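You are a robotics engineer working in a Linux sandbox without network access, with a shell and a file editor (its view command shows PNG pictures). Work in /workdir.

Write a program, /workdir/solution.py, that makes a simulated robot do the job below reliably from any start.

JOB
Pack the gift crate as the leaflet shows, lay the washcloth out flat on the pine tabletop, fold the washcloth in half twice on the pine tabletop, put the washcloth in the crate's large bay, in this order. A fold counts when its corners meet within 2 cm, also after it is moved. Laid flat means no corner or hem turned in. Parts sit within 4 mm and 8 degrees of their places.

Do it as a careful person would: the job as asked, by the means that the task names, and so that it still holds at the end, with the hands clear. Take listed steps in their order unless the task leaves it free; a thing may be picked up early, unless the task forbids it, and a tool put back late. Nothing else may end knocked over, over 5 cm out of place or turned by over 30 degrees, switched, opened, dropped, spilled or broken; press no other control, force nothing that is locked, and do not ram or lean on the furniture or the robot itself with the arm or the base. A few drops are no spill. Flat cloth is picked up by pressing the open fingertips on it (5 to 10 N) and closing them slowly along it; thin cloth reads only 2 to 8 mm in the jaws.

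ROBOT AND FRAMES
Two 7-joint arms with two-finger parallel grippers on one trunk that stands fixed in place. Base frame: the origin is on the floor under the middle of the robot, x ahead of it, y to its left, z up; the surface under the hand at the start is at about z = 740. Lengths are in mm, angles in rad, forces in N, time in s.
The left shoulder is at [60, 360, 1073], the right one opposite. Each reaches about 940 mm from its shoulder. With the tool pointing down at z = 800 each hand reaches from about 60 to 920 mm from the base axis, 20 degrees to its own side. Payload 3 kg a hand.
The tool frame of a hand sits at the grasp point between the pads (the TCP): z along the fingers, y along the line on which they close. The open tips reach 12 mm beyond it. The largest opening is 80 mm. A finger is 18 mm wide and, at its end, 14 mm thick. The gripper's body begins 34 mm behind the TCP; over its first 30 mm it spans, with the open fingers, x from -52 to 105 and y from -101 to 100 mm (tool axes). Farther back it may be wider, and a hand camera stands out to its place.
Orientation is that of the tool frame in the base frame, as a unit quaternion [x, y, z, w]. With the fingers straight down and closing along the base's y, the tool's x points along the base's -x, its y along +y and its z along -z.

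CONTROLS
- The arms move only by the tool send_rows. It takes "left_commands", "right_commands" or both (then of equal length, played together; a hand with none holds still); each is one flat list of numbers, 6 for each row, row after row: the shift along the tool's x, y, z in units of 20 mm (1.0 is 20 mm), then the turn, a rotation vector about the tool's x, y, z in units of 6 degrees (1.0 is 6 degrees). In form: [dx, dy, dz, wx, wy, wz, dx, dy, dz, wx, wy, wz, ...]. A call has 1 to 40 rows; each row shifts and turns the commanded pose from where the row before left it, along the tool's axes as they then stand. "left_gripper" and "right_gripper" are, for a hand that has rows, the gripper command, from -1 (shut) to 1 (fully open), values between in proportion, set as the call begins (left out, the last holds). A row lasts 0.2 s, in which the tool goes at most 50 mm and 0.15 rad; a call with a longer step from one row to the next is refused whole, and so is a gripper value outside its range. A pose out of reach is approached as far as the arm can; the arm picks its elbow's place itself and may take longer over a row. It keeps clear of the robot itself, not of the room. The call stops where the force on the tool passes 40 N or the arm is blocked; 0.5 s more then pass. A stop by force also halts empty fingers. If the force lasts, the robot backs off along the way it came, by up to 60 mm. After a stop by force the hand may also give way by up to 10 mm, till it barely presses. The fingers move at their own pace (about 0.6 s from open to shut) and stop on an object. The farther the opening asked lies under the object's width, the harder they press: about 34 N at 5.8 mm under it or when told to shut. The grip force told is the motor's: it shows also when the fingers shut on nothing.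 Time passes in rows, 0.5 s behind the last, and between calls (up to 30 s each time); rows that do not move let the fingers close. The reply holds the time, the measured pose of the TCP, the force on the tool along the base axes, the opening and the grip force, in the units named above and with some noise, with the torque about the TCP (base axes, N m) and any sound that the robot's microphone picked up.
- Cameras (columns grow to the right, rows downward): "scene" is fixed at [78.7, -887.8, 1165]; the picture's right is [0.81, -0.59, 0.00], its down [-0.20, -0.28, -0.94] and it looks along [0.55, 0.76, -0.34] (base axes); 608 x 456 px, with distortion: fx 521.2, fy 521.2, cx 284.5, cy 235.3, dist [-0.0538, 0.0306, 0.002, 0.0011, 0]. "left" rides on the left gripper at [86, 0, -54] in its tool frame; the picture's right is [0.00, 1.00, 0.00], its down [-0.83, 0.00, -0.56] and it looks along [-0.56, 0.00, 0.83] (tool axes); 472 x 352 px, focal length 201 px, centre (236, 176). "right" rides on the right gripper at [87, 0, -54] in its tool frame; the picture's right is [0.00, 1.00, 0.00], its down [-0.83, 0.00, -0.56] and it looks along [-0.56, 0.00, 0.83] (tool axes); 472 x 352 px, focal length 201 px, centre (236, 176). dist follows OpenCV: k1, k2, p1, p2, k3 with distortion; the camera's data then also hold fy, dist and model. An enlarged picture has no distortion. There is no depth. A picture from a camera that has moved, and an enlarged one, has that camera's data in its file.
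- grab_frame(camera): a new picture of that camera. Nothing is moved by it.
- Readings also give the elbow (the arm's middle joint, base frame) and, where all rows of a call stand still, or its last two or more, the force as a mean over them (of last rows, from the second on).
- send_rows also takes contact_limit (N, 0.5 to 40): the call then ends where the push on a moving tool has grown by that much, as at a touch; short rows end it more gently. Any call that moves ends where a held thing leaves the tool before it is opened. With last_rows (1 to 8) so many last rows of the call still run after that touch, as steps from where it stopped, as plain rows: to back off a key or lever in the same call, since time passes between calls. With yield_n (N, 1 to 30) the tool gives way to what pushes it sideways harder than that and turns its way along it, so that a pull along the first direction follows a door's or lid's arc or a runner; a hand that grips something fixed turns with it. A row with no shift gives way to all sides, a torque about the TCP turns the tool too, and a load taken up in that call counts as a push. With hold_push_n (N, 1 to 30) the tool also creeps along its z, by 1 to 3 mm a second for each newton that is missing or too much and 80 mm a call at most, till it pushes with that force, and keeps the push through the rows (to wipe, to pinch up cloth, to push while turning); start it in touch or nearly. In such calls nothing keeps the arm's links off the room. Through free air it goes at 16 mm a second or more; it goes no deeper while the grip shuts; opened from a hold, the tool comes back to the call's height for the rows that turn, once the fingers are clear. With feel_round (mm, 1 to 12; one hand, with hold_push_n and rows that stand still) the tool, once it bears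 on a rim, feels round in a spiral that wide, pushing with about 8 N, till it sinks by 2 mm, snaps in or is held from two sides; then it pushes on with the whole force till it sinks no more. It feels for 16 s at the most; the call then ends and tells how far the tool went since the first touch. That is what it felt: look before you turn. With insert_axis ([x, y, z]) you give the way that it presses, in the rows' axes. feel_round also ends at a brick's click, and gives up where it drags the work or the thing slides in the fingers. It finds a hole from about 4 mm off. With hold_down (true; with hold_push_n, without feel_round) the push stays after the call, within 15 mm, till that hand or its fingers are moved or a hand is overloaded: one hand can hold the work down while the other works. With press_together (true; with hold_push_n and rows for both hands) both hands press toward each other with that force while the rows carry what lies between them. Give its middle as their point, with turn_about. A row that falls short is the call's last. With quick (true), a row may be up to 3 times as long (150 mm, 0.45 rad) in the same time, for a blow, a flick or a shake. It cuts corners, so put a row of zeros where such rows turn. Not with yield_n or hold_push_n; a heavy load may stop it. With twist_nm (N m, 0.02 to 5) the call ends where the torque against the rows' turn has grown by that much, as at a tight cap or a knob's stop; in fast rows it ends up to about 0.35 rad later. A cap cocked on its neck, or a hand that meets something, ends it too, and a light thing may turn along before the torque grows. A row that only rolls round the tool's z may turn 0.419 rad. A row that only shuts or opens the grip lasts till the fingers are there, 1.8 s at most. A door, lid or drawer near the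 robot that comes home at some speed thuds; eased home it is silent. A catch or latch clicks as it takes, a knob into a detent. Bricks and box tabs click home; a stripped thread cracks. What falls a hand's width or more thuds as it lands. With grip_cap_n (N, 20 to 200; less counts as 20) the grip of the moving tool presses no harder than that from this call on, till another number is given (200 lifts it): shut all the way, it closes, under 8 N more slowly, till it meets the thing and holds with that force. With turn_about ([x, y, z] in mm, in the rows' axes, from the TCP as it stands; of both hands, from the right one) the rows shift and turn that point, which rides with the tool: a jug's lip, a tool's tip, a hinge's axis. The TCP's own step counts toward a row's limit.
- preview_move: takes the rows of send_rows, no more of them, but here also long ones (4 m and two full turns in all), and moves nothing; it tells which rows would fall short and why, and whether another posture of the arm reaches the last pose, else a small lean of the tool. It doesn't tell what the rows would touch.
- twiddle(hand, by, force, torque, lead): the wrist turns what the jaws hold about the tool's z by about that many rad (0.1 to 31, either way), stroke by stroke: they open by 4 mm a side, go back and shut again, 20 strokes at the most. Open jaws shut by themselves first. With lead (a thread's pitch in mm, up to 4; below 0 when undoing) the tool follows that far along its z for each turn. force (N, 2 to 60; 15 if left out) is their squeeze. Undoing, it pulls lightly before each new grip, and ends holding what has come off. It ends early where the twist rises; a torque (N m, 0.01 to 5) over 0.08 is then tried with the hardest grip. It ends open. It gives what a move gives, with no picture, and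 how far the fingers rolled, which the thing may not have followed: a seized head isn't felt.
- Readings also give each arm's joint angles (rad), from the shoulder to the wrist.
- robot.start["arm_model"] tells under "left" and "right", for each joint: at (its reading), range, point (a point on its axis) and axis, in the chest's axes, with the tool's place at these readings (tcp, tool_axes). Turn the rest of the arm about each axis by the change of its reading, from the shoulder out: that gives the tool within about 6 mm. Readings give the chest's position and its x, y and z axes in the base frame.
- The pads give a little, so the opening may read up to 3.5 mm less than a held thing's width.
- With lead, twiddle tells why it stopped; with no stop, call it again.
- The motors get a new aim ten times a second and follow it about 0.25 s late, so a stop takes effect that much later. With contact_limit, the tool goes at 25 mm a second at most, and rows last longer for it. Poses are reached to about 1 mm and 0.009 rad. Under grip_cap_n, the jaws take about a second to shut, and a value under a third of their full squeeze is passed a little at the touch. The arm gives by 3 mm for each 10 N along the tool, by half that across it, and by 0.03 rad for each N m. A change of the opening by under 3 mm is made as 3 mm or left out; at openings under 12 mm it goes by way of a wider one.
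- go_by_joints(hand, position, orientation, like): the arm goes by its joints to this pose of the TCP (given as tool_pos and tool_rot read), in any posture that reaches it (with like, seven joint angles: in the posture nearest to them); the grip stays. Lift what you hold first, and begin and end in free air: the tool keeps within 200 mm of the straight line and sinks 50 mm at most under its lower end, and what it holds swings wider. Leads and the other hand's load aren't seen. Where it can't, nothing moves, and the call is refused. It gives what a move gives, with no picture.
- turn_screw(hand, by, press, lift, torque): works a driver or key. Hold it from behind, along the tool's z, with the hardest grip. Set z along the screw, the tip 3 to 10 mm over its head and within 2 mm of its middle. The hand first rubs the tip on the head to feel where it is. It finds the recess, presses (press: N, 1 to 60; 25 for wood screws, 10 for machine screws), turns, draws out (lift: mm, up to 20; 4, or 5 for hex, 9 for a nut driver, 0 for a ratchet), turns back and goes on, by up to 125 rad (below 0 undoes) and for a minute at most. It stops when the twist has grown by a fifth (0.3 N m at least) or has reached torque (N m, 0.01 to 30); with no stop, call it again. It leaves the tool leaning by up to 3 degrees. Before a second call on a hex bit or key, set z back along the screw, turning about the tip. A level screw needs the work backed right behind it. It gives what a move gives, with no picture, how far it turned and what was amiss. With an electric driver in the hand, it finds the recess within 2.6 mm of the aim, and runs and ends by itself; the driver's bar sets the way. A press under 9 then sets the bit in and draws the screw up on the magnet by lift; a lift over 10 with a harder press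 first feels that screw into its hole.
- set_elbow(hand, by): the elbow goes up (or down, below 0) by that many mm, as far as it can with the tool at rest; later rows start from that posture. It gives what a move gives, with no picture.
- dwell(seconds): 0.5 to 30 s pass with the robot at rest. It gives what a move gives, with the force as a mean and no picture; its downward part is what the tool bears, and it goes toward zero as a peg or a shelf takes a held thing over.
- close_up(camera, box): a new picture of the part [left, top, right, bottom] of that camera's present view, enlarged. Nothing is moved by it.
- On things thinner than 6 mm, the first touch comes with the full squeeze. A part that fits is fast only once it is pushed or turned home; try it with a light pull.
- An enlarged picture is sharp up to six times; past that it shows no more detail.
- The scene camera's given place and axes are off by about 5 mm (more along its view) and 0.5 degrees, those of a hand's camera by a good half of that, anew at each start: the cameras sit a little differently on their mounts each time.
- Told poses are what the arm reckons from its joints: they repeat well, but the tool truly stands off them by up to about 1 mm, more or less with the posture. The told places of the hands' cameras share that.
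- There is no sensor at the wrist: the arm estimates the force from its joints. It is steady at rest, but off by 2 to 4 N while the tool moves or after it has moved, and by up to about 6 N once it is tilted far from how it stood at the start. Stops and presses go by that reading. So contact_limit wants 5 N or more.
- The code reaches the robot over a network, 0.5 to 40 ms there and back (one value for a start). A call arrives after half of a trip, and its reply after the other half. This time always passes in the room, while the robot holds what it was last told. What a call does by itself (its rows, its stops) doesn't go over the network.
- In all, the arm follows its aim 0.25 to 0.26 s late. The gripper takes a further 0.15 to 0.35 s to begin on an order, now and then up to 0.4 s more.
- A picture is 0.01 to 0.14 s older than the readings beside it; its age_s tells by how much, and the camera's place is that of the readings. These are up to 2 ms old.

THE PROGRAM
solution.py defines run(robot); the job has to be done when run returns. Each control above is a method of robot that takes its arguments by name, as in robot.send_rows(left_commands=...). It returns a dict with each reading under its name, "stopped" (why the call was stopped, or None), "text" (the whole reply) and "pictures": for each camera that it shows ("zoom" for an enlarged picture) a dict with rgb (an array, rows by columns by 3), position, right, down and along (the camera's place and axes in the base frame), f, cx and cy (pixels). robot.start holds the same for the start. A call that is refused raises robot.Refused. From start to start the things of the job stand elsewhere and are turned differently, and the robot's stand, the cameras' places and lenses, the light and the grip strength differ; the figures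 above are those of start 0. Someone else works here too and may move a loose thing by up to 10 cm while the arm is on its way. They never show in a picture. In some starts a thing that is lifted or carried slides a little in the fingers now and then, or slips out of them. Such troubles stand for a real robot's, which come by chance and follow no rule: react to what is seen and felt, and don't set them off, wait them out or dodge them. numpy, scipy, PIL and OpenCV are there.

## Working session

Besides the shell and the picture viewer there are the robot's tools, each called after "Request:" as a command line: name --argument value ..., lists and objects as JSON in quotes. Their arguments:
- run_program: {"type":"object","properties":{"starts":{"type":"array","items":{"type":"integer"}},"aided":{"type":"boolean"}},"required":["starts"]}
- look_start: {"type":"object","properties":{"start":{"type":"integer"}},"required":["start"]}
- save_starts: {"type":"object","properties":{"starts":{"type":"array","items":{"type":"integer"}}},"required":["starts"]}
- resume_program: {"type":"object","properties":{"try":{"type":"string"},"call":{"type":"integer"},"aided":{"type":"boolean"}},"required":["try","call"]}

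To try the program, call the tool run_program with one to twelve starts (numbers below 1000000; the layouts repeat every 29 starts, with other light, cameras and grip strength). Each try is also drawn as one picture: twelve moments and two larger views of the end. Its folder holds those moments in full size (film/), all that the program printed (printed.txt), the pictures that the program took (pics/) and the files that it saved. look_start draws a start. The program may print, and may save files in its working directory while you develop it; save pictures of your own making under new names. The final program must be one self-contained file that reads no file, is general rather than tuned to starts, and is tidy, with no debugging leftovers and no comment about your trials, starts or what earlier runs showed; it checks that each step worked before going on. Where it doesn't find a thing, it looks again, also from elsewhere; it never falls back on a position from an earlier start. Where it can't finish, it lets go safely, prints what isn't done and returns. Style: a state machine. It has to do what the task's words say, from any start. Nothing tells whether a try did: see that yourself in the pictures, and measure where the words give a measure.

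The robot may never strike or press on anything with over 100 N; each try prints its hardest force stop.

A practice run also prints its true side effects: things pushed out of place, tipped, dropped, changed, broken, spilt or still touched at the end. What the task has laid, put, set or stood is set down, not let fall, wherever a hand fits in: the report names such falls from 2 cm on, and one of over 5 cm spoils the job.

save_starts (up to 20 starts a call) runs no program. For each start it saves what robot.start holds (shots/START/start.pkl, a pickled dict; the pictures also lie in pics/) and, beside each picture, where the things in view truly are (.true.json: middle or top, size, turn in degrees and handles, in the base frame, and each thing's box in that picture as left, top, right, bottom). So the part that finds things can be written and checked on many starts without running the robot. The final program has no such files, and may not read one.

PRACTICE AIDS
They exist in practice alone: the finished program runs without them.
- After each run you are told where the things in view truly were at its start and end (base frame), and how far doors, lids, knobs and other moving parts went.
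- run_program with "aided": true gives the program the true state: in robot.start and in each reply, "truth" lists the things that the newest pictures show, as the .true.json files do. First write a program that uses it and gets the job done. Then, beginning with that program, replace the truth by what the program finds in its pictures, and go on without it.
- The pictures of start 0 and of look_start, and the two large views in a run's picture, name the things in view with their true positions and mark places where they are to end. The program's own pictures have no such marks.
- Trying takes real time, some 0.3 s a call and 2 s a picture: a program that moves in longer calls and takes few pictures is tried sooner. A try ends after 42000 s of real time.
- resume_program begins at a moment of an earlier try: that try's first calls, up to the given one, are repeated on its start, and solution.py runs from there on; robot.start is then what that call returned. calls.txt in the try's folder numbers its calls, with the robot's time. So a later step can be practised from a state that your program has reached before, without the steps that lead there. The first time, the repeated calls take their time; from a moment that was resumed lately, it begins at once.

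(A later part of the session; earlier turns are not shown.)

```bash
cd /workdir && ls && wc -l src/*
```

```text
build.sh
dev
mont.py
pics
runs
shots
show.py
solution.py
src
start0
tmp
tr.py
  304 src/a_base.py
  191 src/b_see.py
  362 src/c_things.py
   78 src/d_plan.py
  160 src/e_scene.py
  169 src/f_pack.py
  108 src/g_shape.py
  310 src/h_cloth.py
  117 src/i_job.py
 1799 total
```

```bash
cd /workdir && cat src/a_base.py src/d_plan.py
```

```text
import collections
import itertools

import cv2
import numpy as np
from scipy import ndimage
from scipy.optimize import least_squares
from scipy.spatial.transform import Rotation

HANDS = ("left", "right")
SHOULDER = {"left": np.array([60.0, 360.0, 1073.0]), "right": np.array([60.0, -360.0, 1073.0])}
TABLE_Z = 740.0
TIP = 12.0                      # fingertips beyond the TCP
CAMERA = np.array([86.0, 0.0, -54.0])   # in the tool frame
UPPER_ARM, FOREARM = 326.6, 392.8
FOREARM_CRANK = 0.212           # between the forearm's axis and the line from elbow to wrist
WRIST_BEND = 12.0               # a straighter wrist may flip over
WRIST_REACH = 706.0             # shoulder to wrist, a little short of the straight arm
WRIST_ROOM = 280.0              # the least that the wrist stays ahead of the shoulder
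WRIST_ROLL = (-3.648, 2.077)    # range of the last joint
DOWN = np.diag([-1.0, 1.0, -1.0])
UP = np.array([0.0, 0.0, 1.0])


class Trouble(Exception):
    """A step did not work; the state machine decides whether to try it again."""


# ---------------------------------------------------------------- geometry

def other(hand):
    return HANDS[hand == "left"]


def unit(v):
    return np.asarray(v, float) / max(np.linalg.norm(v), 1e-9)


def wrap(angle, period=360.0):
    return (angle + period / 2) % period - period / 2


def bearing(v):
    return float(np.degrees(np.arctan2(v[1], v[0])))


def heading(angle):
    return np.array([np.cos(np.radians(angle)), np.sin(np.radians(angle))])


def about_z(angle):
    return Rotation.from_euler("z", angle, degrees=True).as_matrix()


def at(xy, height):
    """The point that lies so high above the tabletop."""
    return np.array([xy[0], xy[1], TABLE_Z + height])


class Pose:
    """A tool pose: position, yaw from the straight-down stance, and the way the fingers lean (degrees)."""

    def __init__(self, pos, yaw=0.0, lean=(0.0, 0.0)):
        self.pos, self.yaw, self.lean = np.array(pos, float), float(yaw), np.array(lean, float)

    @classmethod
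    def from_matrix(cls, pos, rot, yaw_near):
        lean = unit(rot[:2, 2]) * np.degrees(np.arccos(np.clip(-rot[2, 2], -1, 1)))
        turn = cls(pos, 0, lean).tilt.T @ rot @ DOWN
        return cls(pos, yaw_near + wrap(bearing(turn[:, 0]) - yaw_near), lean)

    @property
    def tilt(self):
        return Rotation.from_rotvec(np.radians([self.lean[1], -self.lean[0], 0])).as_matrix()

    @property
    def rot(self):
        return self.tilt @ about_z(self.yaw) @ DOWN

    def shifted(self, by):
        return Pose(self.pos + np.pad(np.asarray(by, float), (0, 3 - len(by))), self.yaw, self.lean)

    def raised_to(self, height):
        return Pose(at(self.pos, height), self.yaw, self.lean)

    def toward(self, other, share):
        return Pose(self.pos + (other.pos - self.pos) * share, self.yaw + (other.yaw - self.yaw) * share,
                    self.lean + (other.lean - self.lean) * share)

    def place(self, points):
        """Points of the tool frame in the base frame."""
        return np.asarray(points, float) @ self.rot.T + self.pos


def yaw_range(hand, pos, margin=14.0):
    """The yaws that the wrist allows at a place."""
    out = bearing(np.asarray(pos)[:2] - SHOULDER[hand][:2])
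    low, high = np.degrees(WRIST_ROLL) if hand == "left" else -np.degrees(WRIST_ROLL[::-1])
    return out + low + margin, out + high - margin


def allowed_yaws(hand, pos, yaw, period=360.0):
    low, high = yaw_range(hand, pos)
    return list(np.arange(low + (yaw - low) % period, high, period))


def wrist_bend(wrist, along):
    """How far (degrees) the tool is bent down or aside from the forearm, with the elbow up."""
    far, out = np.linalg.norm(wrist), unit(wrist[:2])
    elbow = np.arccos(np.clip((FOREARM ** 2 + far ** 2 - UPPER_ARM ** 2) / (2 * FOREARM * far), -1, 1))
    forearm = np.arccos(-wrist[2] / far) - elbow - FOREARM_CRANK
    aside = np.arcsin(abs(along[1] * out[0] - along[0] * out[1]))
    return np.degrees(forearm - np.arctan2(along[:2] @ out, -along[2]) + 0.6 * aside)


def reach_left(hand, pose):
    """How much farther the arm could stretch, draw in or straighten its wrist; below zero the pose is out of reach."""
    along = pose.rot[:, 2]
    flange = pose.pos - 207.0 * along - SHOULDER[hand]
    wrist = flange - 88.0 * unit(flange - along * (flange @ along))
    return min(WRIST_REACH - np.linalg.norm(wrist), flange[0] - WRIST_ROOM, 3.0 * (wrist_bend(wrist, along) - WRIST_BEND))


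def leaned_to_reach(hand, pose, most=50.0):
    """The pose with the fingers leaned away from the shoulder just as far as the reach needs."""
    out = unit((pose.pos - SHOULDER[hand])[:2])
    leaned = (Pose(pose.pos, pose.yaw, pose.lean + out * angle) for angle in np.arange(0.0, most + 1, 2.0))
    return max(leaned, key=lambda p: min(reach_left(hand, p), 0.0))


def viewing_pose(hand, target, yaw, distance, pitch=0.0):
    """A pose in reach from which the hand's camera has the target in the clear part of its picture."""
    out = unit((target - SHOULDER[hand])[:2])
    sight = CAMERA + distance * unit([-0.33, 0.0, 0.95])
    poses = (Pose(target, yaw, heading(yaw) * pitch + out * angle) for angle in sorted(range(-30, 50, 2), key=abs))
    return max((pose.shifted(-pose.rot @ sight) for pose in poses), key=lambda pose: min(reach_left(hand, pose), 15.0))


class View:
    """A picture with its camera."""

    def __init__(self, picture, mount=None):
        self.rgb = picture["rgb"]
        self.f, self.centre = picture["f"], np.array([picture["cx"], picture["cy"]]) - 0.5
        self.told_pos = np.array(picture["position"], float)
        axes = np.column_stack([picture[k] for k in ("right", "down", "along")])
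        self.told_axes = Rotation.from_matrix(axes).as_matrix()
        self.correct(np.zeros(6) if mount is None else mount)

    def correct(self, mount):
        """Apply the camera's error on its mount: a shift and a turn in its own axes."""
        self.pos = self.told_pos + self.told_axes @ mount[:3]
        self.axes = self.told_axes @ Rotation.from_rotvec(mount[3:]).as_matrix()

    def pixels(self, points):
        seen = (np.asarray(points, float) - self.pos) @ self.axes
        return seen[..., :2] / np.maximum(seen[..., 2:], 1e-3) * self.f + self.centre

    def rays(self, pixels):
        flat = (np.asarray(pixels, float) - self.centre) / self.f
        rays = np.concatenate([flat, np.ones_like(flat[..., :1])], -1) @ self.axes.T
        return rays / np.linalg.norm(rays, axis=-1, keepdims=True)

    def on_level(self, pixels, height):
        rays = self.rays(pixels)
        return self.pos + rays * (TABLE_Z + height - self.pos[2]) / np.minimum(rays[..., 2:], -1e-3)

    def shows(self, points, margin=0.0):
        px = self.pixels(points)
        return np.all((px >= margin) & (px <= np.array(self.rgb.shape[1::-1]) - 1 - margin), -1)

    def behind_fingers(self, points):
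        """Whether the points lie in the part of the picture that the hand itself takes up."""
        seen = (np.asarray(points, float) - self.pos) @ self.axes
        return seen[..., 1] > 0.2 * seen[..., 2]

    @staticmethod
    def read(image, pixels):
        px = np.clip(pixels, -1e4, 1e4).astype(np.float32)
        return cv2.remap(image, px[..., 0], px[..., 1], cv2.INTER_LINEAR, borderMode=cv2.BORDER_REPLICATE)

    def sample(self, points, image=None):
        return self.read(self.rgb if image is None else image, self.pixels(points))


class Grid:
    """A raster over the table: rows run along x, columns along y."""

    def __init__(self, low, high, step=1.0):
        self.low, self.step = np.array(low, float), step
        self.xy = np.stack(np.meshgrid(*(np.arange(a, b, step) for a, b in zip(low, high)), indexing="ij"), -1)

    def level(self, height):
        return np.concatenate([self.xy, np.full_like(self.xy[..., :1], TABLE_Z + height)], -1)

    def to_table(self, cells):
        """OpenCV's (column, row) as (x, y)."""
        return np.asarray(cells, float)[..., ::-1] * self.step + self.low

    def read(self, image, xy):
        cells = np.moveaxis((np.asarray(xy, float) - self.low) / self.step, -1, 0)
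        return ndimage.map_coordinates(image.astype(np.float32), cells.reshape(2, -1), order=1).reshape(cells.shape[1:])


# ---------------------------------------------------------------- the robot

class Arms:
    """The robot's controls in terms of poses in the base frame."""

    def __init__(self, robot):
        self.robot, self.now = robot, robot.start
        self.mount = {hand: np.zeros(6) for hand in HANDS}
        self.aim = {hand: self.pose(hand) for hand in HANDS}    # where the next rows begin
        self.readings = dict.fromkeys(HANDS, 1)                 # how many readings that rests on

    def pose(self, hand):
        pos = np.array(self.now[hand + "_tool_pos"])
        roll = np.degrees(self.now[hand + "_joint angles"][6])
        near = bearing(pos - SHOULDER[hand]) + (roll if hand == "left" else -roll)
        return Pose.from_matrix(pos, Rotation.from_quat(self.now[hand + "_tool_rot"]).as_matrix(), near)

    def gap(self, hand):
        return self.now[hand + "_finger_gap"]

    def force(self, hand):
        return np.array(self.now.get(hand + "_mean force", self.now[hand + "_wrist_force"]))

    def send(self, poses, gap=None, **options):
        """Play one row for each pose, with one hand or both; returns why the call was stopped, if it was."""
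        for hand, own in poses.items():
            options[hand + "_commands"] = self.rows([self.aim[hand]] + own)
            opening = gap.get(hand) if isinstance(gap, dict) else gap
            if opening is not None:
                options[hand + "_gripper"] = float(np.clip(opening / 40.0 - 1, -1, 1))
        self.now = self.robot.send_rows(**options)
        stopped = self.now["stopped"] or ("out of reach" if "out of reach" in self.now["text"] else None)
        for hand, own in poses.items():
            self.track(hand, None if stopped or "hold_push_n" in options else own[-1])
        return stopped

    def track(self, hand, goal):
        """Each move ends a little off its aim, so the aim is averaged over the readings since the last stop."""
        read = self.pose(hand)
        if goal is None or np.linalg.norm(goal.pos - read.pos) + abs(goal.yaw - read.yaw) > 2.5:
            self.aim[hand], self.readings[hand] = read, 0
        elif goal is not self.aim[hand]:
            self.readings[hand] = min(self.readings[hand] + 1, 5)
            self.aim[hand] = goal.toward(read, 1 / self.readings[hand])

    def wait(self, hands, rows=1, **options):
        return self.send({hand: [self.aim[hand]] * rows for hand in ([hands] if hands in HANDS else hands)}, **options)

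    def move(self, paths, step=46.0, rest=0, **options):
        """Lead the hands in step through their waypoints; `step` is mm a row, for all legs or for each."""
        paths = {hand: [path] if isinstance(path, Pose) else list(path) for hand, path in paths.items()}
        legs = max(map(len, paths.values()))
        paths = {hand: [self.aim[hand]] + path + path[-1:] * (legs - len(path)) for hand, path in paths.items()}
        poses = {hand: [] for hand in paths}
        for leg, length in enumerate(np.broadcast_to(step, legs)):
            ends = [path[leg:leg + 2] for path in paths.values()]
            count = int(np.ceil(max(max(np.linalg.norm(b.pos - a.pos) / length, 0.1,
                                        (abs(b.yaw - a.yaw) + np.linalg.norm(b.lean - a.lean)) / 8.4)
                                    for a, b in ends)))
            for hand, (a, b) in zip(paths, ends):
                poses[hand] += [a.toward(b, (k + 1) / count) for k in range(count)]
        poses = {hand: own + own[-1:] * rest for hand, own in poses.items()}
        for first in range(0, max(map(len, poses.values())), 40):
            stopped = self.send({hand: own[first:first + 40] for hand, own in poses.items()}, **options)
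            if stopped:
                return stopped
        return None

    @staticmethod
    def rows(poses):
        rows = []
        for a, b in itertools.pairwise(poses):
            shift = a.rot.T @ (b.pos - a.pos)
            turn = Rotation.from_matrix(a.rot.T @ b.rot).as_rotvec()
            shift *= min(1.0, 49.5 / max(np.linalg.norm(shift), 1e-9))
            turn *= min(1.0, 0.149 / max(np.linalg.norm(turn), 1e-9))
            rows += np.round(np.r_[shift / 20.0, np.degrees(turn) / 6.0], 6).tolist()
        return rows

    def look(self, hand, points=None, margin=6.0):
        """A picture from a hand's camera, enlarged to the given points if there are any."""
        if points is None:
            return View(self.robot.grab_frame(camera=hand)["pictures"][hand], self.mount[hand])
        whole = self.camera_at(hand, self.pose(hand))
        size = np.array(whole.rgb.shape[1::-1])
        px = whole.pixels(points)
        low = np.clip(px.min(0) - margin, 0, size - 24)
        high = np.clip(px.max(0) + margin, low + 24, size)
        reply = self.robot.close_up(camera=hand, box=[int(v) for v in np.r_[low, high]])
        return View(reply["pictures"]["zoom"], self.mount[hand])

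    def camera_at(self, hand, pose):
        """Where a hand's camera would be, with the tool at this pose."""
        start = self.robot.start
        view = View(start["pictures"][hand])
        turn = pose.rot @ Rotation.from_quat(start[hand + "_tool_rot"]).as_matrix().T
        view.told_pos = pose.pos + turn @ (view.told_pos - start[hand + "_tool_pos"])
        view.told_axes = turn @ view.told_axes
        view.correct(self.mount[hand])
        return view


# ---------------------------------------------------------------- planning grips and ways

def grip_pose(part, spot, yaw, pitch):
    return Pose(at(spot[:2] - heading(yaw) * part.grip_aside, spot[3] + part.grip_height), yaw, heading(yaw) * pitch)


def grips_at(hand, part, spot, bodies, play):
    """The grips that fit at a spot with the jaws `play` wider than the part: (pitch, width) -> [(cost, pose)]."""
    bodies = [body for body in bodies if body.distance(at(spot, 30.0)) < 200.0]
    skins = {width: Gripper(None, width + play).skin() for _, width, _ in part.grips}
    grips = {}
    for pitch, (turn, width, cost) in itertools.product(part.pitches, part.grips):
        for yaw in allowed_yaws(hand, spot, spot[2] + turn):
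            pose, skin = grip_pose(part, spot, yaw, pitch), skins[width]
            spare = min(reach_left(hand, pose), reach_left(hand, pose.shifted(UP * 90)))
            if spare < 0:
                continue
            room = np.min(clearance(pose.place(skin), bodies) / np.where(skin[:, 2] > -34, 1.0, 2.5))
            if room > 0.5:
                total = cost + 30 * np.exp(-room / 2.5) + 6 * np.exp(-spare / 8) + abs(pitch) / 10
                grips.setdefault((pitch, width), []).append((total, pose))
    return grips


class Transfer:
    """How one hand takes a part and where it leaves it; `seat` is in the crate's frame."""
    TAKE_PLAY, LEAVE_PLAY = 16.0, 5.0
    HAND_COSTS = {"right": 0.0, "left": 6.0}

    def __init__(self, hand, part, seat, pitch, width, take, leave):
        self.hand, self.part, self.seat, self.pitch, self.width = hand, part, seat, pitch, width
        self.take, self.leave = take, leave

    @classmethod
    def best(cls, part, crate, seat, bodies):
        options = []
        for hand, extra in cls.HAND_COSTS.items():
            takes = grips_at(hand, part, part.spot, bodies, cls.TAKE_PLAY)
            leaves = grips_at(hand, part, crate.spot_of(seat), bodies, cls.LEAVE_PLAY) if takes else {}
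            options += [(extra + a + b + abs(take.yaw - leave.yaw) / 90, (hand, part, seat, *grip, take, leave))
                        for grip in takes for a, take in takes[grip] for b, leave in leaves.get(grip, ())]
        return cls(*min(options, key=lambda option: option[0])[1]) if options else None


class Hold:
    """How a part sits in a hand: its own frame in the tool's."""

    def __init__(self, rot, pos):
        self.rot, self.pos = rot, pos

    @classmethod
    def of(cls, spot, pose):
        return cls(pose.rot.T @ about_z(spot[2]), pose.rot.T @ (at(spot, spot[3]) - pose.pos))

    def slid(self, by, turn=0.0):
        """After a shift and a turn in the part's own frame."""
        return Hold(self.rot @ about_z(turn), self.in_tool(by))

    def in_tool(self, points):
        return np.asarray(points, float) @ self.rot.T + self.pos

    def pose_for(self, spot, yaw_near):
        """The tool pose that stands the part upright at the spot."""
        rot = about_z(spot[2]) @ self.rot.T
        return Pose.from_matrix(at(spot, spot[3]) - rot @ self.pos, rot, yaw_near)


def route(start, goal, skin, bodies, room=14.0):
    """Waypoints that go up, across at the lowest height that leaves room, and down."""
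    ends = [start.pos[2] - TABLE_Z, goal.pos[2] - TABLE_Z]
    count = int(np.linalg.norm(goal.pos - start.pos) / 12 + abs(goal.yaw - start.yaw) / 7) + 2
    for height in np.arange(min(ends), max(max(ends), 300.0) + 20.0, 20.0):
        a, b = start.raised_to(max(height, ends[0])), goal.raised_to(max(height, ends[1]))
        if all(clearance(a.toward(b, share).place(skin), bodies).min() > room for share in np.linspace(0, 1, count)):
            break
    return [a] * bool(height > ends[0]) + [b] * bool(height > ends[1]) + [goal]
```

```bash
cd /workdir && cat src/c_things.py
```

```text
# ---------------------------------------------------------------- bodies that may be in the way

class Solid:
    """An upright box on the table, with its corners rounded and its top domed as far as told."""

    def __init__(self, spot, middle, half, top, rounding=0.0, dome=0.0):
        self.spot, self.middle, self.half, self.top, self.rounding, self.dome = spot, middle, half, top, rounding, dome

    def distance(self, points):
        own = own_frame(points, self.spot)
        aside = box_distance(own[..., :2] - self.middle, self.half, self.rounding) + self.dome
        above = own[..., 2] - self.top + self.dome
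        return np.hypot(np.maximum(aside, 0), np.maximum(above, 0)) + np.minimum(np.maximum(aside, above), 0) - self.dome


class Table:
    """The tabletop, by its near, right and left edges."""

    def __init__(self, near, right, left):
        self.near, self.right, self.left = near, right, left

    def distance(self, points):
        return points[..., 2] - TABLE_Z

    def holds(self, xy):
        return (xy[..., 0] > self.near) & (xy[..., 1] > self.right) & (xy[..., 1] < self.left)


class Leaflet:
    """The sheet that leans back behind the crate."""
    SLANT, HEIGHT = 0.506, 265.0

    def __init__(self, foot, left_end):
        self.foot, self.left_end = foot, left_end

    def distance(self, points):
        height = points[..., 2] - TABLE_Z
        before = (self.foot + self.SLANT * height - points[..., 0]) / np.hypot(1, self.SLANT)
        return np.maximum.reduce([before, points[..., 1] - self.left_end, height - self.HEIGHT])


class Gripper:
    """A hand as boxes in its tool frame: three for each finger, then body, camera, camera arm and wrist."""

    def __init__(self, pose, gap):
        finger = np.array([[(-9, 0, -7), (9, 14.5, TIP)], [(-10, 4, -20), (10, 21, -7)], [(-11, 4, -34), (11, 27, -20)]])
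        finger += [0, gap / 2, 0]
        rest = [[(-45, -102, -126), (36, 102, -34)], [(67, -17, -73), (105, 17, -35)],
                [(30, -8, -100), (70, 8, -55)], [(-60, -60, -260), (60, 60, -126)]]
        self.pose, self.boxes = pose, np.sort(np.vstack([finger, finger * [1, -1, 1], rest]), 1)

    def distance(self, points):
        own = (points - self.pose.pos) @ self.pose.rot
        return np.min([box_distance(own - box.mean(0), (box[1] - box[0]) / 2) for box in self.boxes], 0)

    def skin(self):
        """Points all over the hand, in the tool frame."""
        points = []
        for low, high in self.boxes:
            spacing = min(high - low) / 3.5
            inside = np.array(list(itertools.product(*(np.linspace(a, b, int((b - a) / spacing) + 2)
                                                       for a, b in zip(low, high)))))
            points.append(inside[np.any((inside == low)[:, :2], 1) | np.any(inside == high, 1)])
        return np.vstack(points)


def clearance(points, bodies):
    return np.min([body.distance(points) for body in bodies], 0)


def in_sight(view, outline, spot, bodies):
    """The strokes of an outline that none of the bodies hides."""
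    if not bodies:
        return outline
    points = placed(outline.mean(1), spot)
    back = view.pos - points
    far = np.linalg.norm(back, axis=1, keepdims=True)
    shares = (4.0 + np.linspace(0, 1, 40) * np.minimum(far - 44.0, 160.0)) / far
    return outline[clearance(points[:, None] + back[:, None] * shares[..., None], bodies).min(1) > 1.0]


# ---------------------------------------------------------------- the parts

class Part:
    """A thing to be packed. Its own frame stands in the middle of its foot."""
    grips = ()          # (yaw of the hand from the part's, width in the jaws, cost)
    yaws = (0.0,)       # the turns to try when looking for it
    mouth = 35.0        # height at which its place in the crate begins
    grip_aside = 0.0    # how far from its middle, toward the hand's camera, it is gripped
    swatches = ()       # (colour, point at which it shows from any side)
    pitches = 0.0, -10.0, 10.0, -20.0, 20.0, -30.0, -40.0      # of the hand that grips it
    sure_score = 0.72   # of its pattern

    def __init__(self, name, seat):
        self.name, self.seat = name, np.array(seat, float)
        self.spot, self.packed = None, False

    def find(self, views, palettes, grid, floor, likelihood):
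        """How surely (1 is sure) and where the part's colours show best on the grid."""
        layers = [(mosaic(views, [palette[colour] for palette in palettes], grid.level(floor + height)), weights)
                  for height, colour, weights in self.pattern()]
        found, score = match(grid, layers, self.radius + 14, self.yaws, likelihood)
        return score / self.sure_score, np.r_[found, floor]

    def shows_at(self, view, palette, spot):
        """How well the part's colours show at the spot, from 0 to 1."""
        return np.mean([view.sample(placed(ring(point[:2], 3.0, point[2], 6), spot), palette[colour])
                        for colour, point in self.swatches] or 1.0)

    def sight(self, view, spot, bodies=()):
        return view, tones(view), in_sight(view, self.outline(own_frame(view.pos, spot)), spot, bodies)

    def measure(self, views, spot, bodies=(), reaches=(5.0, 2.5, 1.2)):
        leeway = (8.0, 8.0, 10.0 if len(self.yaws) > 1 else 1e-3)
        return fit_spot([self.sight(view, spot, bodies) for view in views], spot, reaches, leeway)

    def hull(self, margin=0.0):
        """Points round its foot and its top."""
        return np.vstack([strokes(rectangle((0, 0), np.add(self.half, margin), height), 8.0, closed=True)[:, 0]
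                          for height in (0, self.height)])


class RoundPart(Part):
    barrels = ()        # (radius, from, to) of its upright walls
    marks = ()          # (radius, height) of the lines that run round it

    @property
    def half(self):
        return self.radius, self.radius

    @property
    def grips(self):
        return [(yaw, 2 * self.radius, 0.0) for yaw in range(0, 360, 15)]

    def solids(self, spot):
        return [Solid(spot, (0, 0), (radius, radius), top, radius) for radius, _, top in self.barrels]

    def outline(self, eye):
        toward, far = bearing(eye), np.linalg.norm(eye[:2])
        lines = [ring((0, 0), self.barrels[-1][0] - 0.3, self.height, 20)]
        if far > 2 * self.radius:
            lines += [ring((0, 0), radius, height, 10, toward - 65, 130) for radius, height in self.marks]
            for (radius, low, high), side in itertools.product(self.barrels, (-1, 1)):
                flank = radius * heading(toward + side * np.degrees(np.arccos(radius / far)))
                lines.append(strokes([np.r_[flank, low], np.r_[flank, high]], 5.0, trim=2.0))
        return np.vstack(lines)


class Bottle(RoundPart):
    radius, height, grip_height = 17.0, 84.0, 54.0
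    barrels = (17.0, 0.0, 60.0), (11.2, 70.0, 84.0)
    marks = (17.0, 0.5), (17.0, 14.0), (17.0, 48.0)
    swatches = [("white", (0, 0, 83))] * 2 + [("orange", np.r_[13 * heading(turn), 58]) for turn in range(0, 360, 90)]

    def pattern(self):
        return (84, "white", disc(0, 9, 0.6)), (84, "white", disc(15, 20, -0.4)), (62, "orange", disc(11, 16, 0.6))


class Balm(RoundPart):
    radius, height, grip_height = 9.7, 58.0, 46.0
    barrels = (9.5, 0.0, 32.0), (9.7, 32.0, 58.0)
    marks = (9.5, 0.3), (9.7, 32.0)
    swatches = ("white", (0, 0, 56)), ("red", (0, 0, 8))

    def pattern(self):
        return ((58, "white", disc(0, 8, 0.8)), (58, "white", disc(13, 19, -0.8)), (8, "red", disc(0, 9, 0.6)),
                (50, "orange", disc(11, 18, -0.6)))


class Ball(RoundPart):
    radius, height, grip_height = 24.0, 51.0, 31.5

    def __init__(self, colour, seat):
        super().__init__(colour + " ball", seat)
        self.colour = colour
        self.swatches = [(colour, np.r_[12 * heading(turn), 28]) for turn in range(0, 360, 90)]

    def pattern(self):
        return (25.5, self.colour, disc(0, 21, 1.0)), (25.5, self.colour, disc(28, 36, -0.8))

    def solids(self, spot):
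        return [Solid(spot, (0, 0), self.half, self.height, self.radius, 23.0)]

    def outline(self, eye):
        middle = UP * self.height / 2
        back, far = unit(eye - middle), np.linalg.norm(eye - middle)
        aside = unit(np.cross(UP + [1e-3, 0, 0], back))
        circle = ring((0, 0), self.radius * np.sqrt(1 - (self.radius / far) ** 2), self.radius ** 2 / far, 36)
        return middle + circle @ np.array([aside, np.cross(back, aside), back])


class Soap(Part):
    half, radius, height, grip_height = (28.0, 12.0), 30.0, 40.0, 34.0
    grips = (0, 24.0, 0.0), (180, 24.0, 0.0), (90, 56.0, 4.0), (270, 56.0, 4.0)
    yaws = tuple(range(0, 180, 10))
    swatches = ("pale", (-21, 0, 38)), ("pale", (21, 0, 38))
    sure_score = 0.55
    BAND, EDGE = 12.0, 3.0

    def pattern(self):
        return ((40, "pale", patch((26, 10), 0, (-99, 0), 1.85)), (40, "pale", patch((10, 10), 0, (-99, 0), -1.3)),
                (40, "pale", patch(self.half, 0, (2, 8), -0.7)))

    def solids(self, spot):
        return [Solid(spot, (0, 0), self.half, self.height, self.EDGE)]

    def outline(self, eye):
        core = np.vstack([rectangle((0, 0), np.subtract(self.half, self.EDGE), height)
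                          for height in (self.EDGE, self.height - self.EDGE)])
        lines = [silhouette(core, eye, self.EDGE)]
        face = np.sign(eye[1]) * self.half[1]
        for x in (-self.BAND, self.BAND):
            lines.append(strokes([(x, -10, self.height), (x, 10, self.height)], 2.5))
            if abs(eye[1]) > 0.3 * eye[2]:
                lines.append(strokes([(x, face, 3), (x, face, self.height - 3)]))
        return np.vstack(lines)


class Divider(Part):
    half, radius, height, grip_height = (97.0, 2.5), 97.0, 52.0, 46.0
    grips = (0, 5.0, 0.0), (180, 5.0, 0.0)
    yaws = tuple(range(-90, 90, 3))
    mouth, grip_aside = 40.0, 13.0
    pitches = 0.0, -10.0, 10.0, -20.0
    sure_score = 0.3
    REST = 5.0          # how high its rest holds it
    SHOULDER = 35.0
    PROFILE = (97, 0), (97, SHOULDER), (38, SHOULDER), (26, 52), (-26, 52), (-38, SHOULDER), (-97, SHOULDER), (-97, 0)

    def pattern(self):
        return ((12, "brown", patch((96, 2), 0, (-99, 0), 0.3)), (27, "brown", patch((96, 2), 0, (-99, 0), 0.5)),
                (47, "brown", patch((30, 2), 0, (-99, 0), 0.2)), (16, "brown", patch((85, 12), 0, (15, 23), -0.7)))

    def solids(self, spot):
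        return [Solid(spot, (0, 0), (half, 2.5), top) for half, top in ((97, self.SHOULDER), (36, 44), (30, 52))]

    def outline(self, eye):
        """From the side its near face shows; from above, both edges of the near shoulder and of the tab."""
        def face(y, profile):
            return strokes([(x, y, z) for x, z in profile], trim=1.5)

        if abs(eye[1]) > 0.1 * eye[2]:
            return face(2.5 * np.sign(eye[1]), self.PROFILE)
        profile = np.array(self.PROFILE) * [np.sign(eye[0]), 1]
        return np.vstack([face(y, level) for y in (-2.5, 2.5) for level in (profile[1:3], profile[3:5])])

    def end_offset(self, view, place, side):
        """How far along and across the end under the camera stands off where `place` puts it, on a bright ground."""
        grid = Grid((self.half[0] - 24, -9), (self.half[0] + 12, 9), 0.1)
        foot, top = (place(np.dstack([grid.xy * [side, 1], np.full(grid.xy.shape[:2], height)]))
                     for height in (0.0, self.SHOULDER))
        shade = tones(view, 1.0) @ np.float32([0.3, -0.5, 1])
        rise = ndimage.gaussian_filter1d(view.sample(top[:100], shade).mean(0), 3.0, order=1)
        thick = int(2 * self.half[1] / grid.step)
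        first = np.argmax(rise[thick:] - rise[:-thick])
        outermost = min(foot, top, key=lambda points: view.pixels(points[240, first])[1])[:, first + 10:first + thick - 10]
        rise = ndimage.gaussian_filter1d(view.sample(outermost, shade).mean(1), 4.0, order=1)
        rise *= view.shows(outermost[:, 0], 1.0)
        if rise.max() < 0.008:
            raise Trouble("the divider's end does not show")
        return (grid.xy[np.argmax(rise), first + thick // 2] - [self.half[0], 0]) * [side, 1]


def silhouette(corners, eye, rounding):
    """The outline of a convex body with rounded edges, from the corners of its core."""
    flat = (corners[:, :2] - eye[:2]) / (eye[2] - corners[:, 2:])
    line = strokes(corners[cv2.convexHull(flat.astype(np.float32), returnPoints=False)[:, 0]], closed=True)
    outward = np.cross(line[:, 1] - line[:, 0], eye - line[:, 0])
    return line + rounding * (outward / np.linalg.norm(outward, axis=1, keepdims=True))[:, None]


def leaflet_parts():
    """The parts in the leaflet's order, each with its seat in the crate's frame (x, y, yaw, height of its foot)."""
    return [Divider("divider", (32, 0, 90, 5.5)),
            Soap("soap", (128, -52, 90, 24)), Balm("lip balm", (128, 16, 0, 24)), Bottle("bottle", (128, 66, 0, 24)),
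            Ball("blue", (68, 0, 0, 24)), Ball("green", (68, -63, 0, 24)), Ball("pink", (68, 63, 0, 24))]


# ---------------------------------------------------------------- the crate

class Crate:
    """The crate with its white insert; x runs from the large bay to the insert."""
    HALF, INNER, RIM, FLOOR, INSERT = (164.0, 104.0), (158.0, 98.0), 40.0, 5.0, 35.0
    BAY, BAY_HALF = (-64.5, 0.0), (92.5, 97.0)
    POCKETS = {Soap: ((13.0, 29.0), 0.0), Balm: ((10.5, 10.5), 10.5), Bottle: ((18.0, 18.0), 18.0),
               Ball: ((21.25, 21.25), 21.25)}

    def __init__(self, parts):
        self.parts, self.spot = parts, None

    def pockets(self):
        """Middle, half size and rounding of the pockets that are still empty."""
        return [(part.seat[:2], *self.POCKETS[type(part)]) for part in self.parts
                if type(part) in self.POCKETS and not part.packed]

    def spot_of(self, seat):
        return np.r_[placed(np.r_[seat[:2], 0.0], self.spot)[:2], self.spot[2] + seat[2], seat[3]]

    def insert_hull(self):
        return placed(rectangle((92, 0), (76, 108), self.RIM), self.spot)

    def solids(self):
        walls = [((x, 0), (3, 104)) for x in (-161, 161)] + [((0, y), (164, 3)) for y in (-101, 101)]
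        return ([Solid(self.spot, middle, half, self.RIM) for middle, half in walls]
                + [Solid(self.spot, (99, 0), (60, 98), self.INSERT)]
                + [Solid(self.spot, (32, y), (7.5, 3.5), 38.0) for y in (-94.5, 94.5)])

    def contents(self):
        return [solid for part in self.parts if part.packed for solid in part.solids(self.spot_of(part.seat))]

    def find(self, view, grid):
        """Where the insert shows best on the grid, or None."""
        points = grid.level(self.INSERT)
        shown = (view.shows(points, 2.0) & ~view.behind_fingers(points))[..., None]
        tone = view.sample(points, tones(view))
        rims, rand = edge_directions(tone[..., 0], 0.01) * shown, edge_directions(-tone[..., 2], 0.02) * shown

        def across(shapes, axis):
            def weights(xy):
                distance = np.min([box_distance(xy - middle, half, rounding) for middle, half, rounding in shapes], 0)
                near = np.exp(-0.5 * (distance / grid.step) ** 2)
                return near * np.gradient(distance, grid.step, axis=axis) / near.sum()
            return weights

        pairs = [(rand, [((98, 0), (58, 96), 0.0)])] + ([(rims, self.pockets())] if self.pockets() else [])
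        layers = [(np.float32(edges[..., axis]), across(shapes, axis)) for edges, shapes in pairs for axis in (0, 1)]
        found, score = match(grid, layers, 190.0, np.arange(-30.0, 31.0, 2.0))
        return np.r_[found, 0.0] if score > 0.2 * len(pairs) else None

    def sight(self, view, spot, bodies=()):
        """The edges at which a bright top meets a darker wall or pocket."""
        lines = [ring(middle, rounding, self.INSERT, int(1.4 * rounding)) if rounding
                 else strokes(rectangle(middle, half, self.INSERT), closed=True, trim=2.0)
                 for middle, half, rounding in self.pockets()]
        walls = np.vstack([strokes(rectangle((0, 0), self.INNER, self.RIM - 0.3), 10.0, closed=True, trim=4.0),
                           strokes(rectangle((0, 0), self.HALF, self.RIM - 0.3)[::-1], 10.0, closed=True, trim=4.0)])
        back = own_frame(view.pos, spot) - walls[:, 0]
        along = (walls[:, 1] - walls[:, 0]) / np.linalg.norm(walls[:, 1] - walls[:, 0], axis=1, keepdims=True)
        lines.append(walls[np.cross(along, back)[:, 2] > 0.25 * back[:, 2]])
        return view, brightness(view), in_sight(view, np.vstack(lines), spot, bodies)

    def measure(self, view, screens, reach):
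        """Its spot, from its own edges and those of the packed parts; screens(part) are what may hide that part."""
        sights = [self.sight(view, self.spot, screens(None))]
        for part in self.parts[1:]:
            if part.packed:
                _, image, outline = part.sight(view, self.spot_of(part.seat), screens(part) + self.solids())
                sights.append((view, image, placed(outline, part.seat) - UP * TABLE_Z))
        return fit_spot(sights, self.spot, (reach, 0.6 * reach, 1.5), np.multiply((0.4, 0.4, 0.08), reach))

    def calibrate(self, views, bodies):
        """From views all round the insert: the crate's spot, the camera's error on its mount, and the fit's share."""
        def place(trial, view, own):
            view.correct(trial[3:])
            return placed(own, np.r_[trial[:3], 0.0])

        sights = [self.sight(view, self.spot, own) for view, own in zip(views, bodies)]
        found, share = fit_outline(sights, place, np.r_[self.spot[:3], np.zeros(6)], (10, 10, 6, 4, 2, 1.2, 1.2),
                                   np.r_[30.0, 30.0, 10.0, [5.0] * 3, [0.01] * 3])
        return np.r_[found[:3], 0.0], found[3:], share
```

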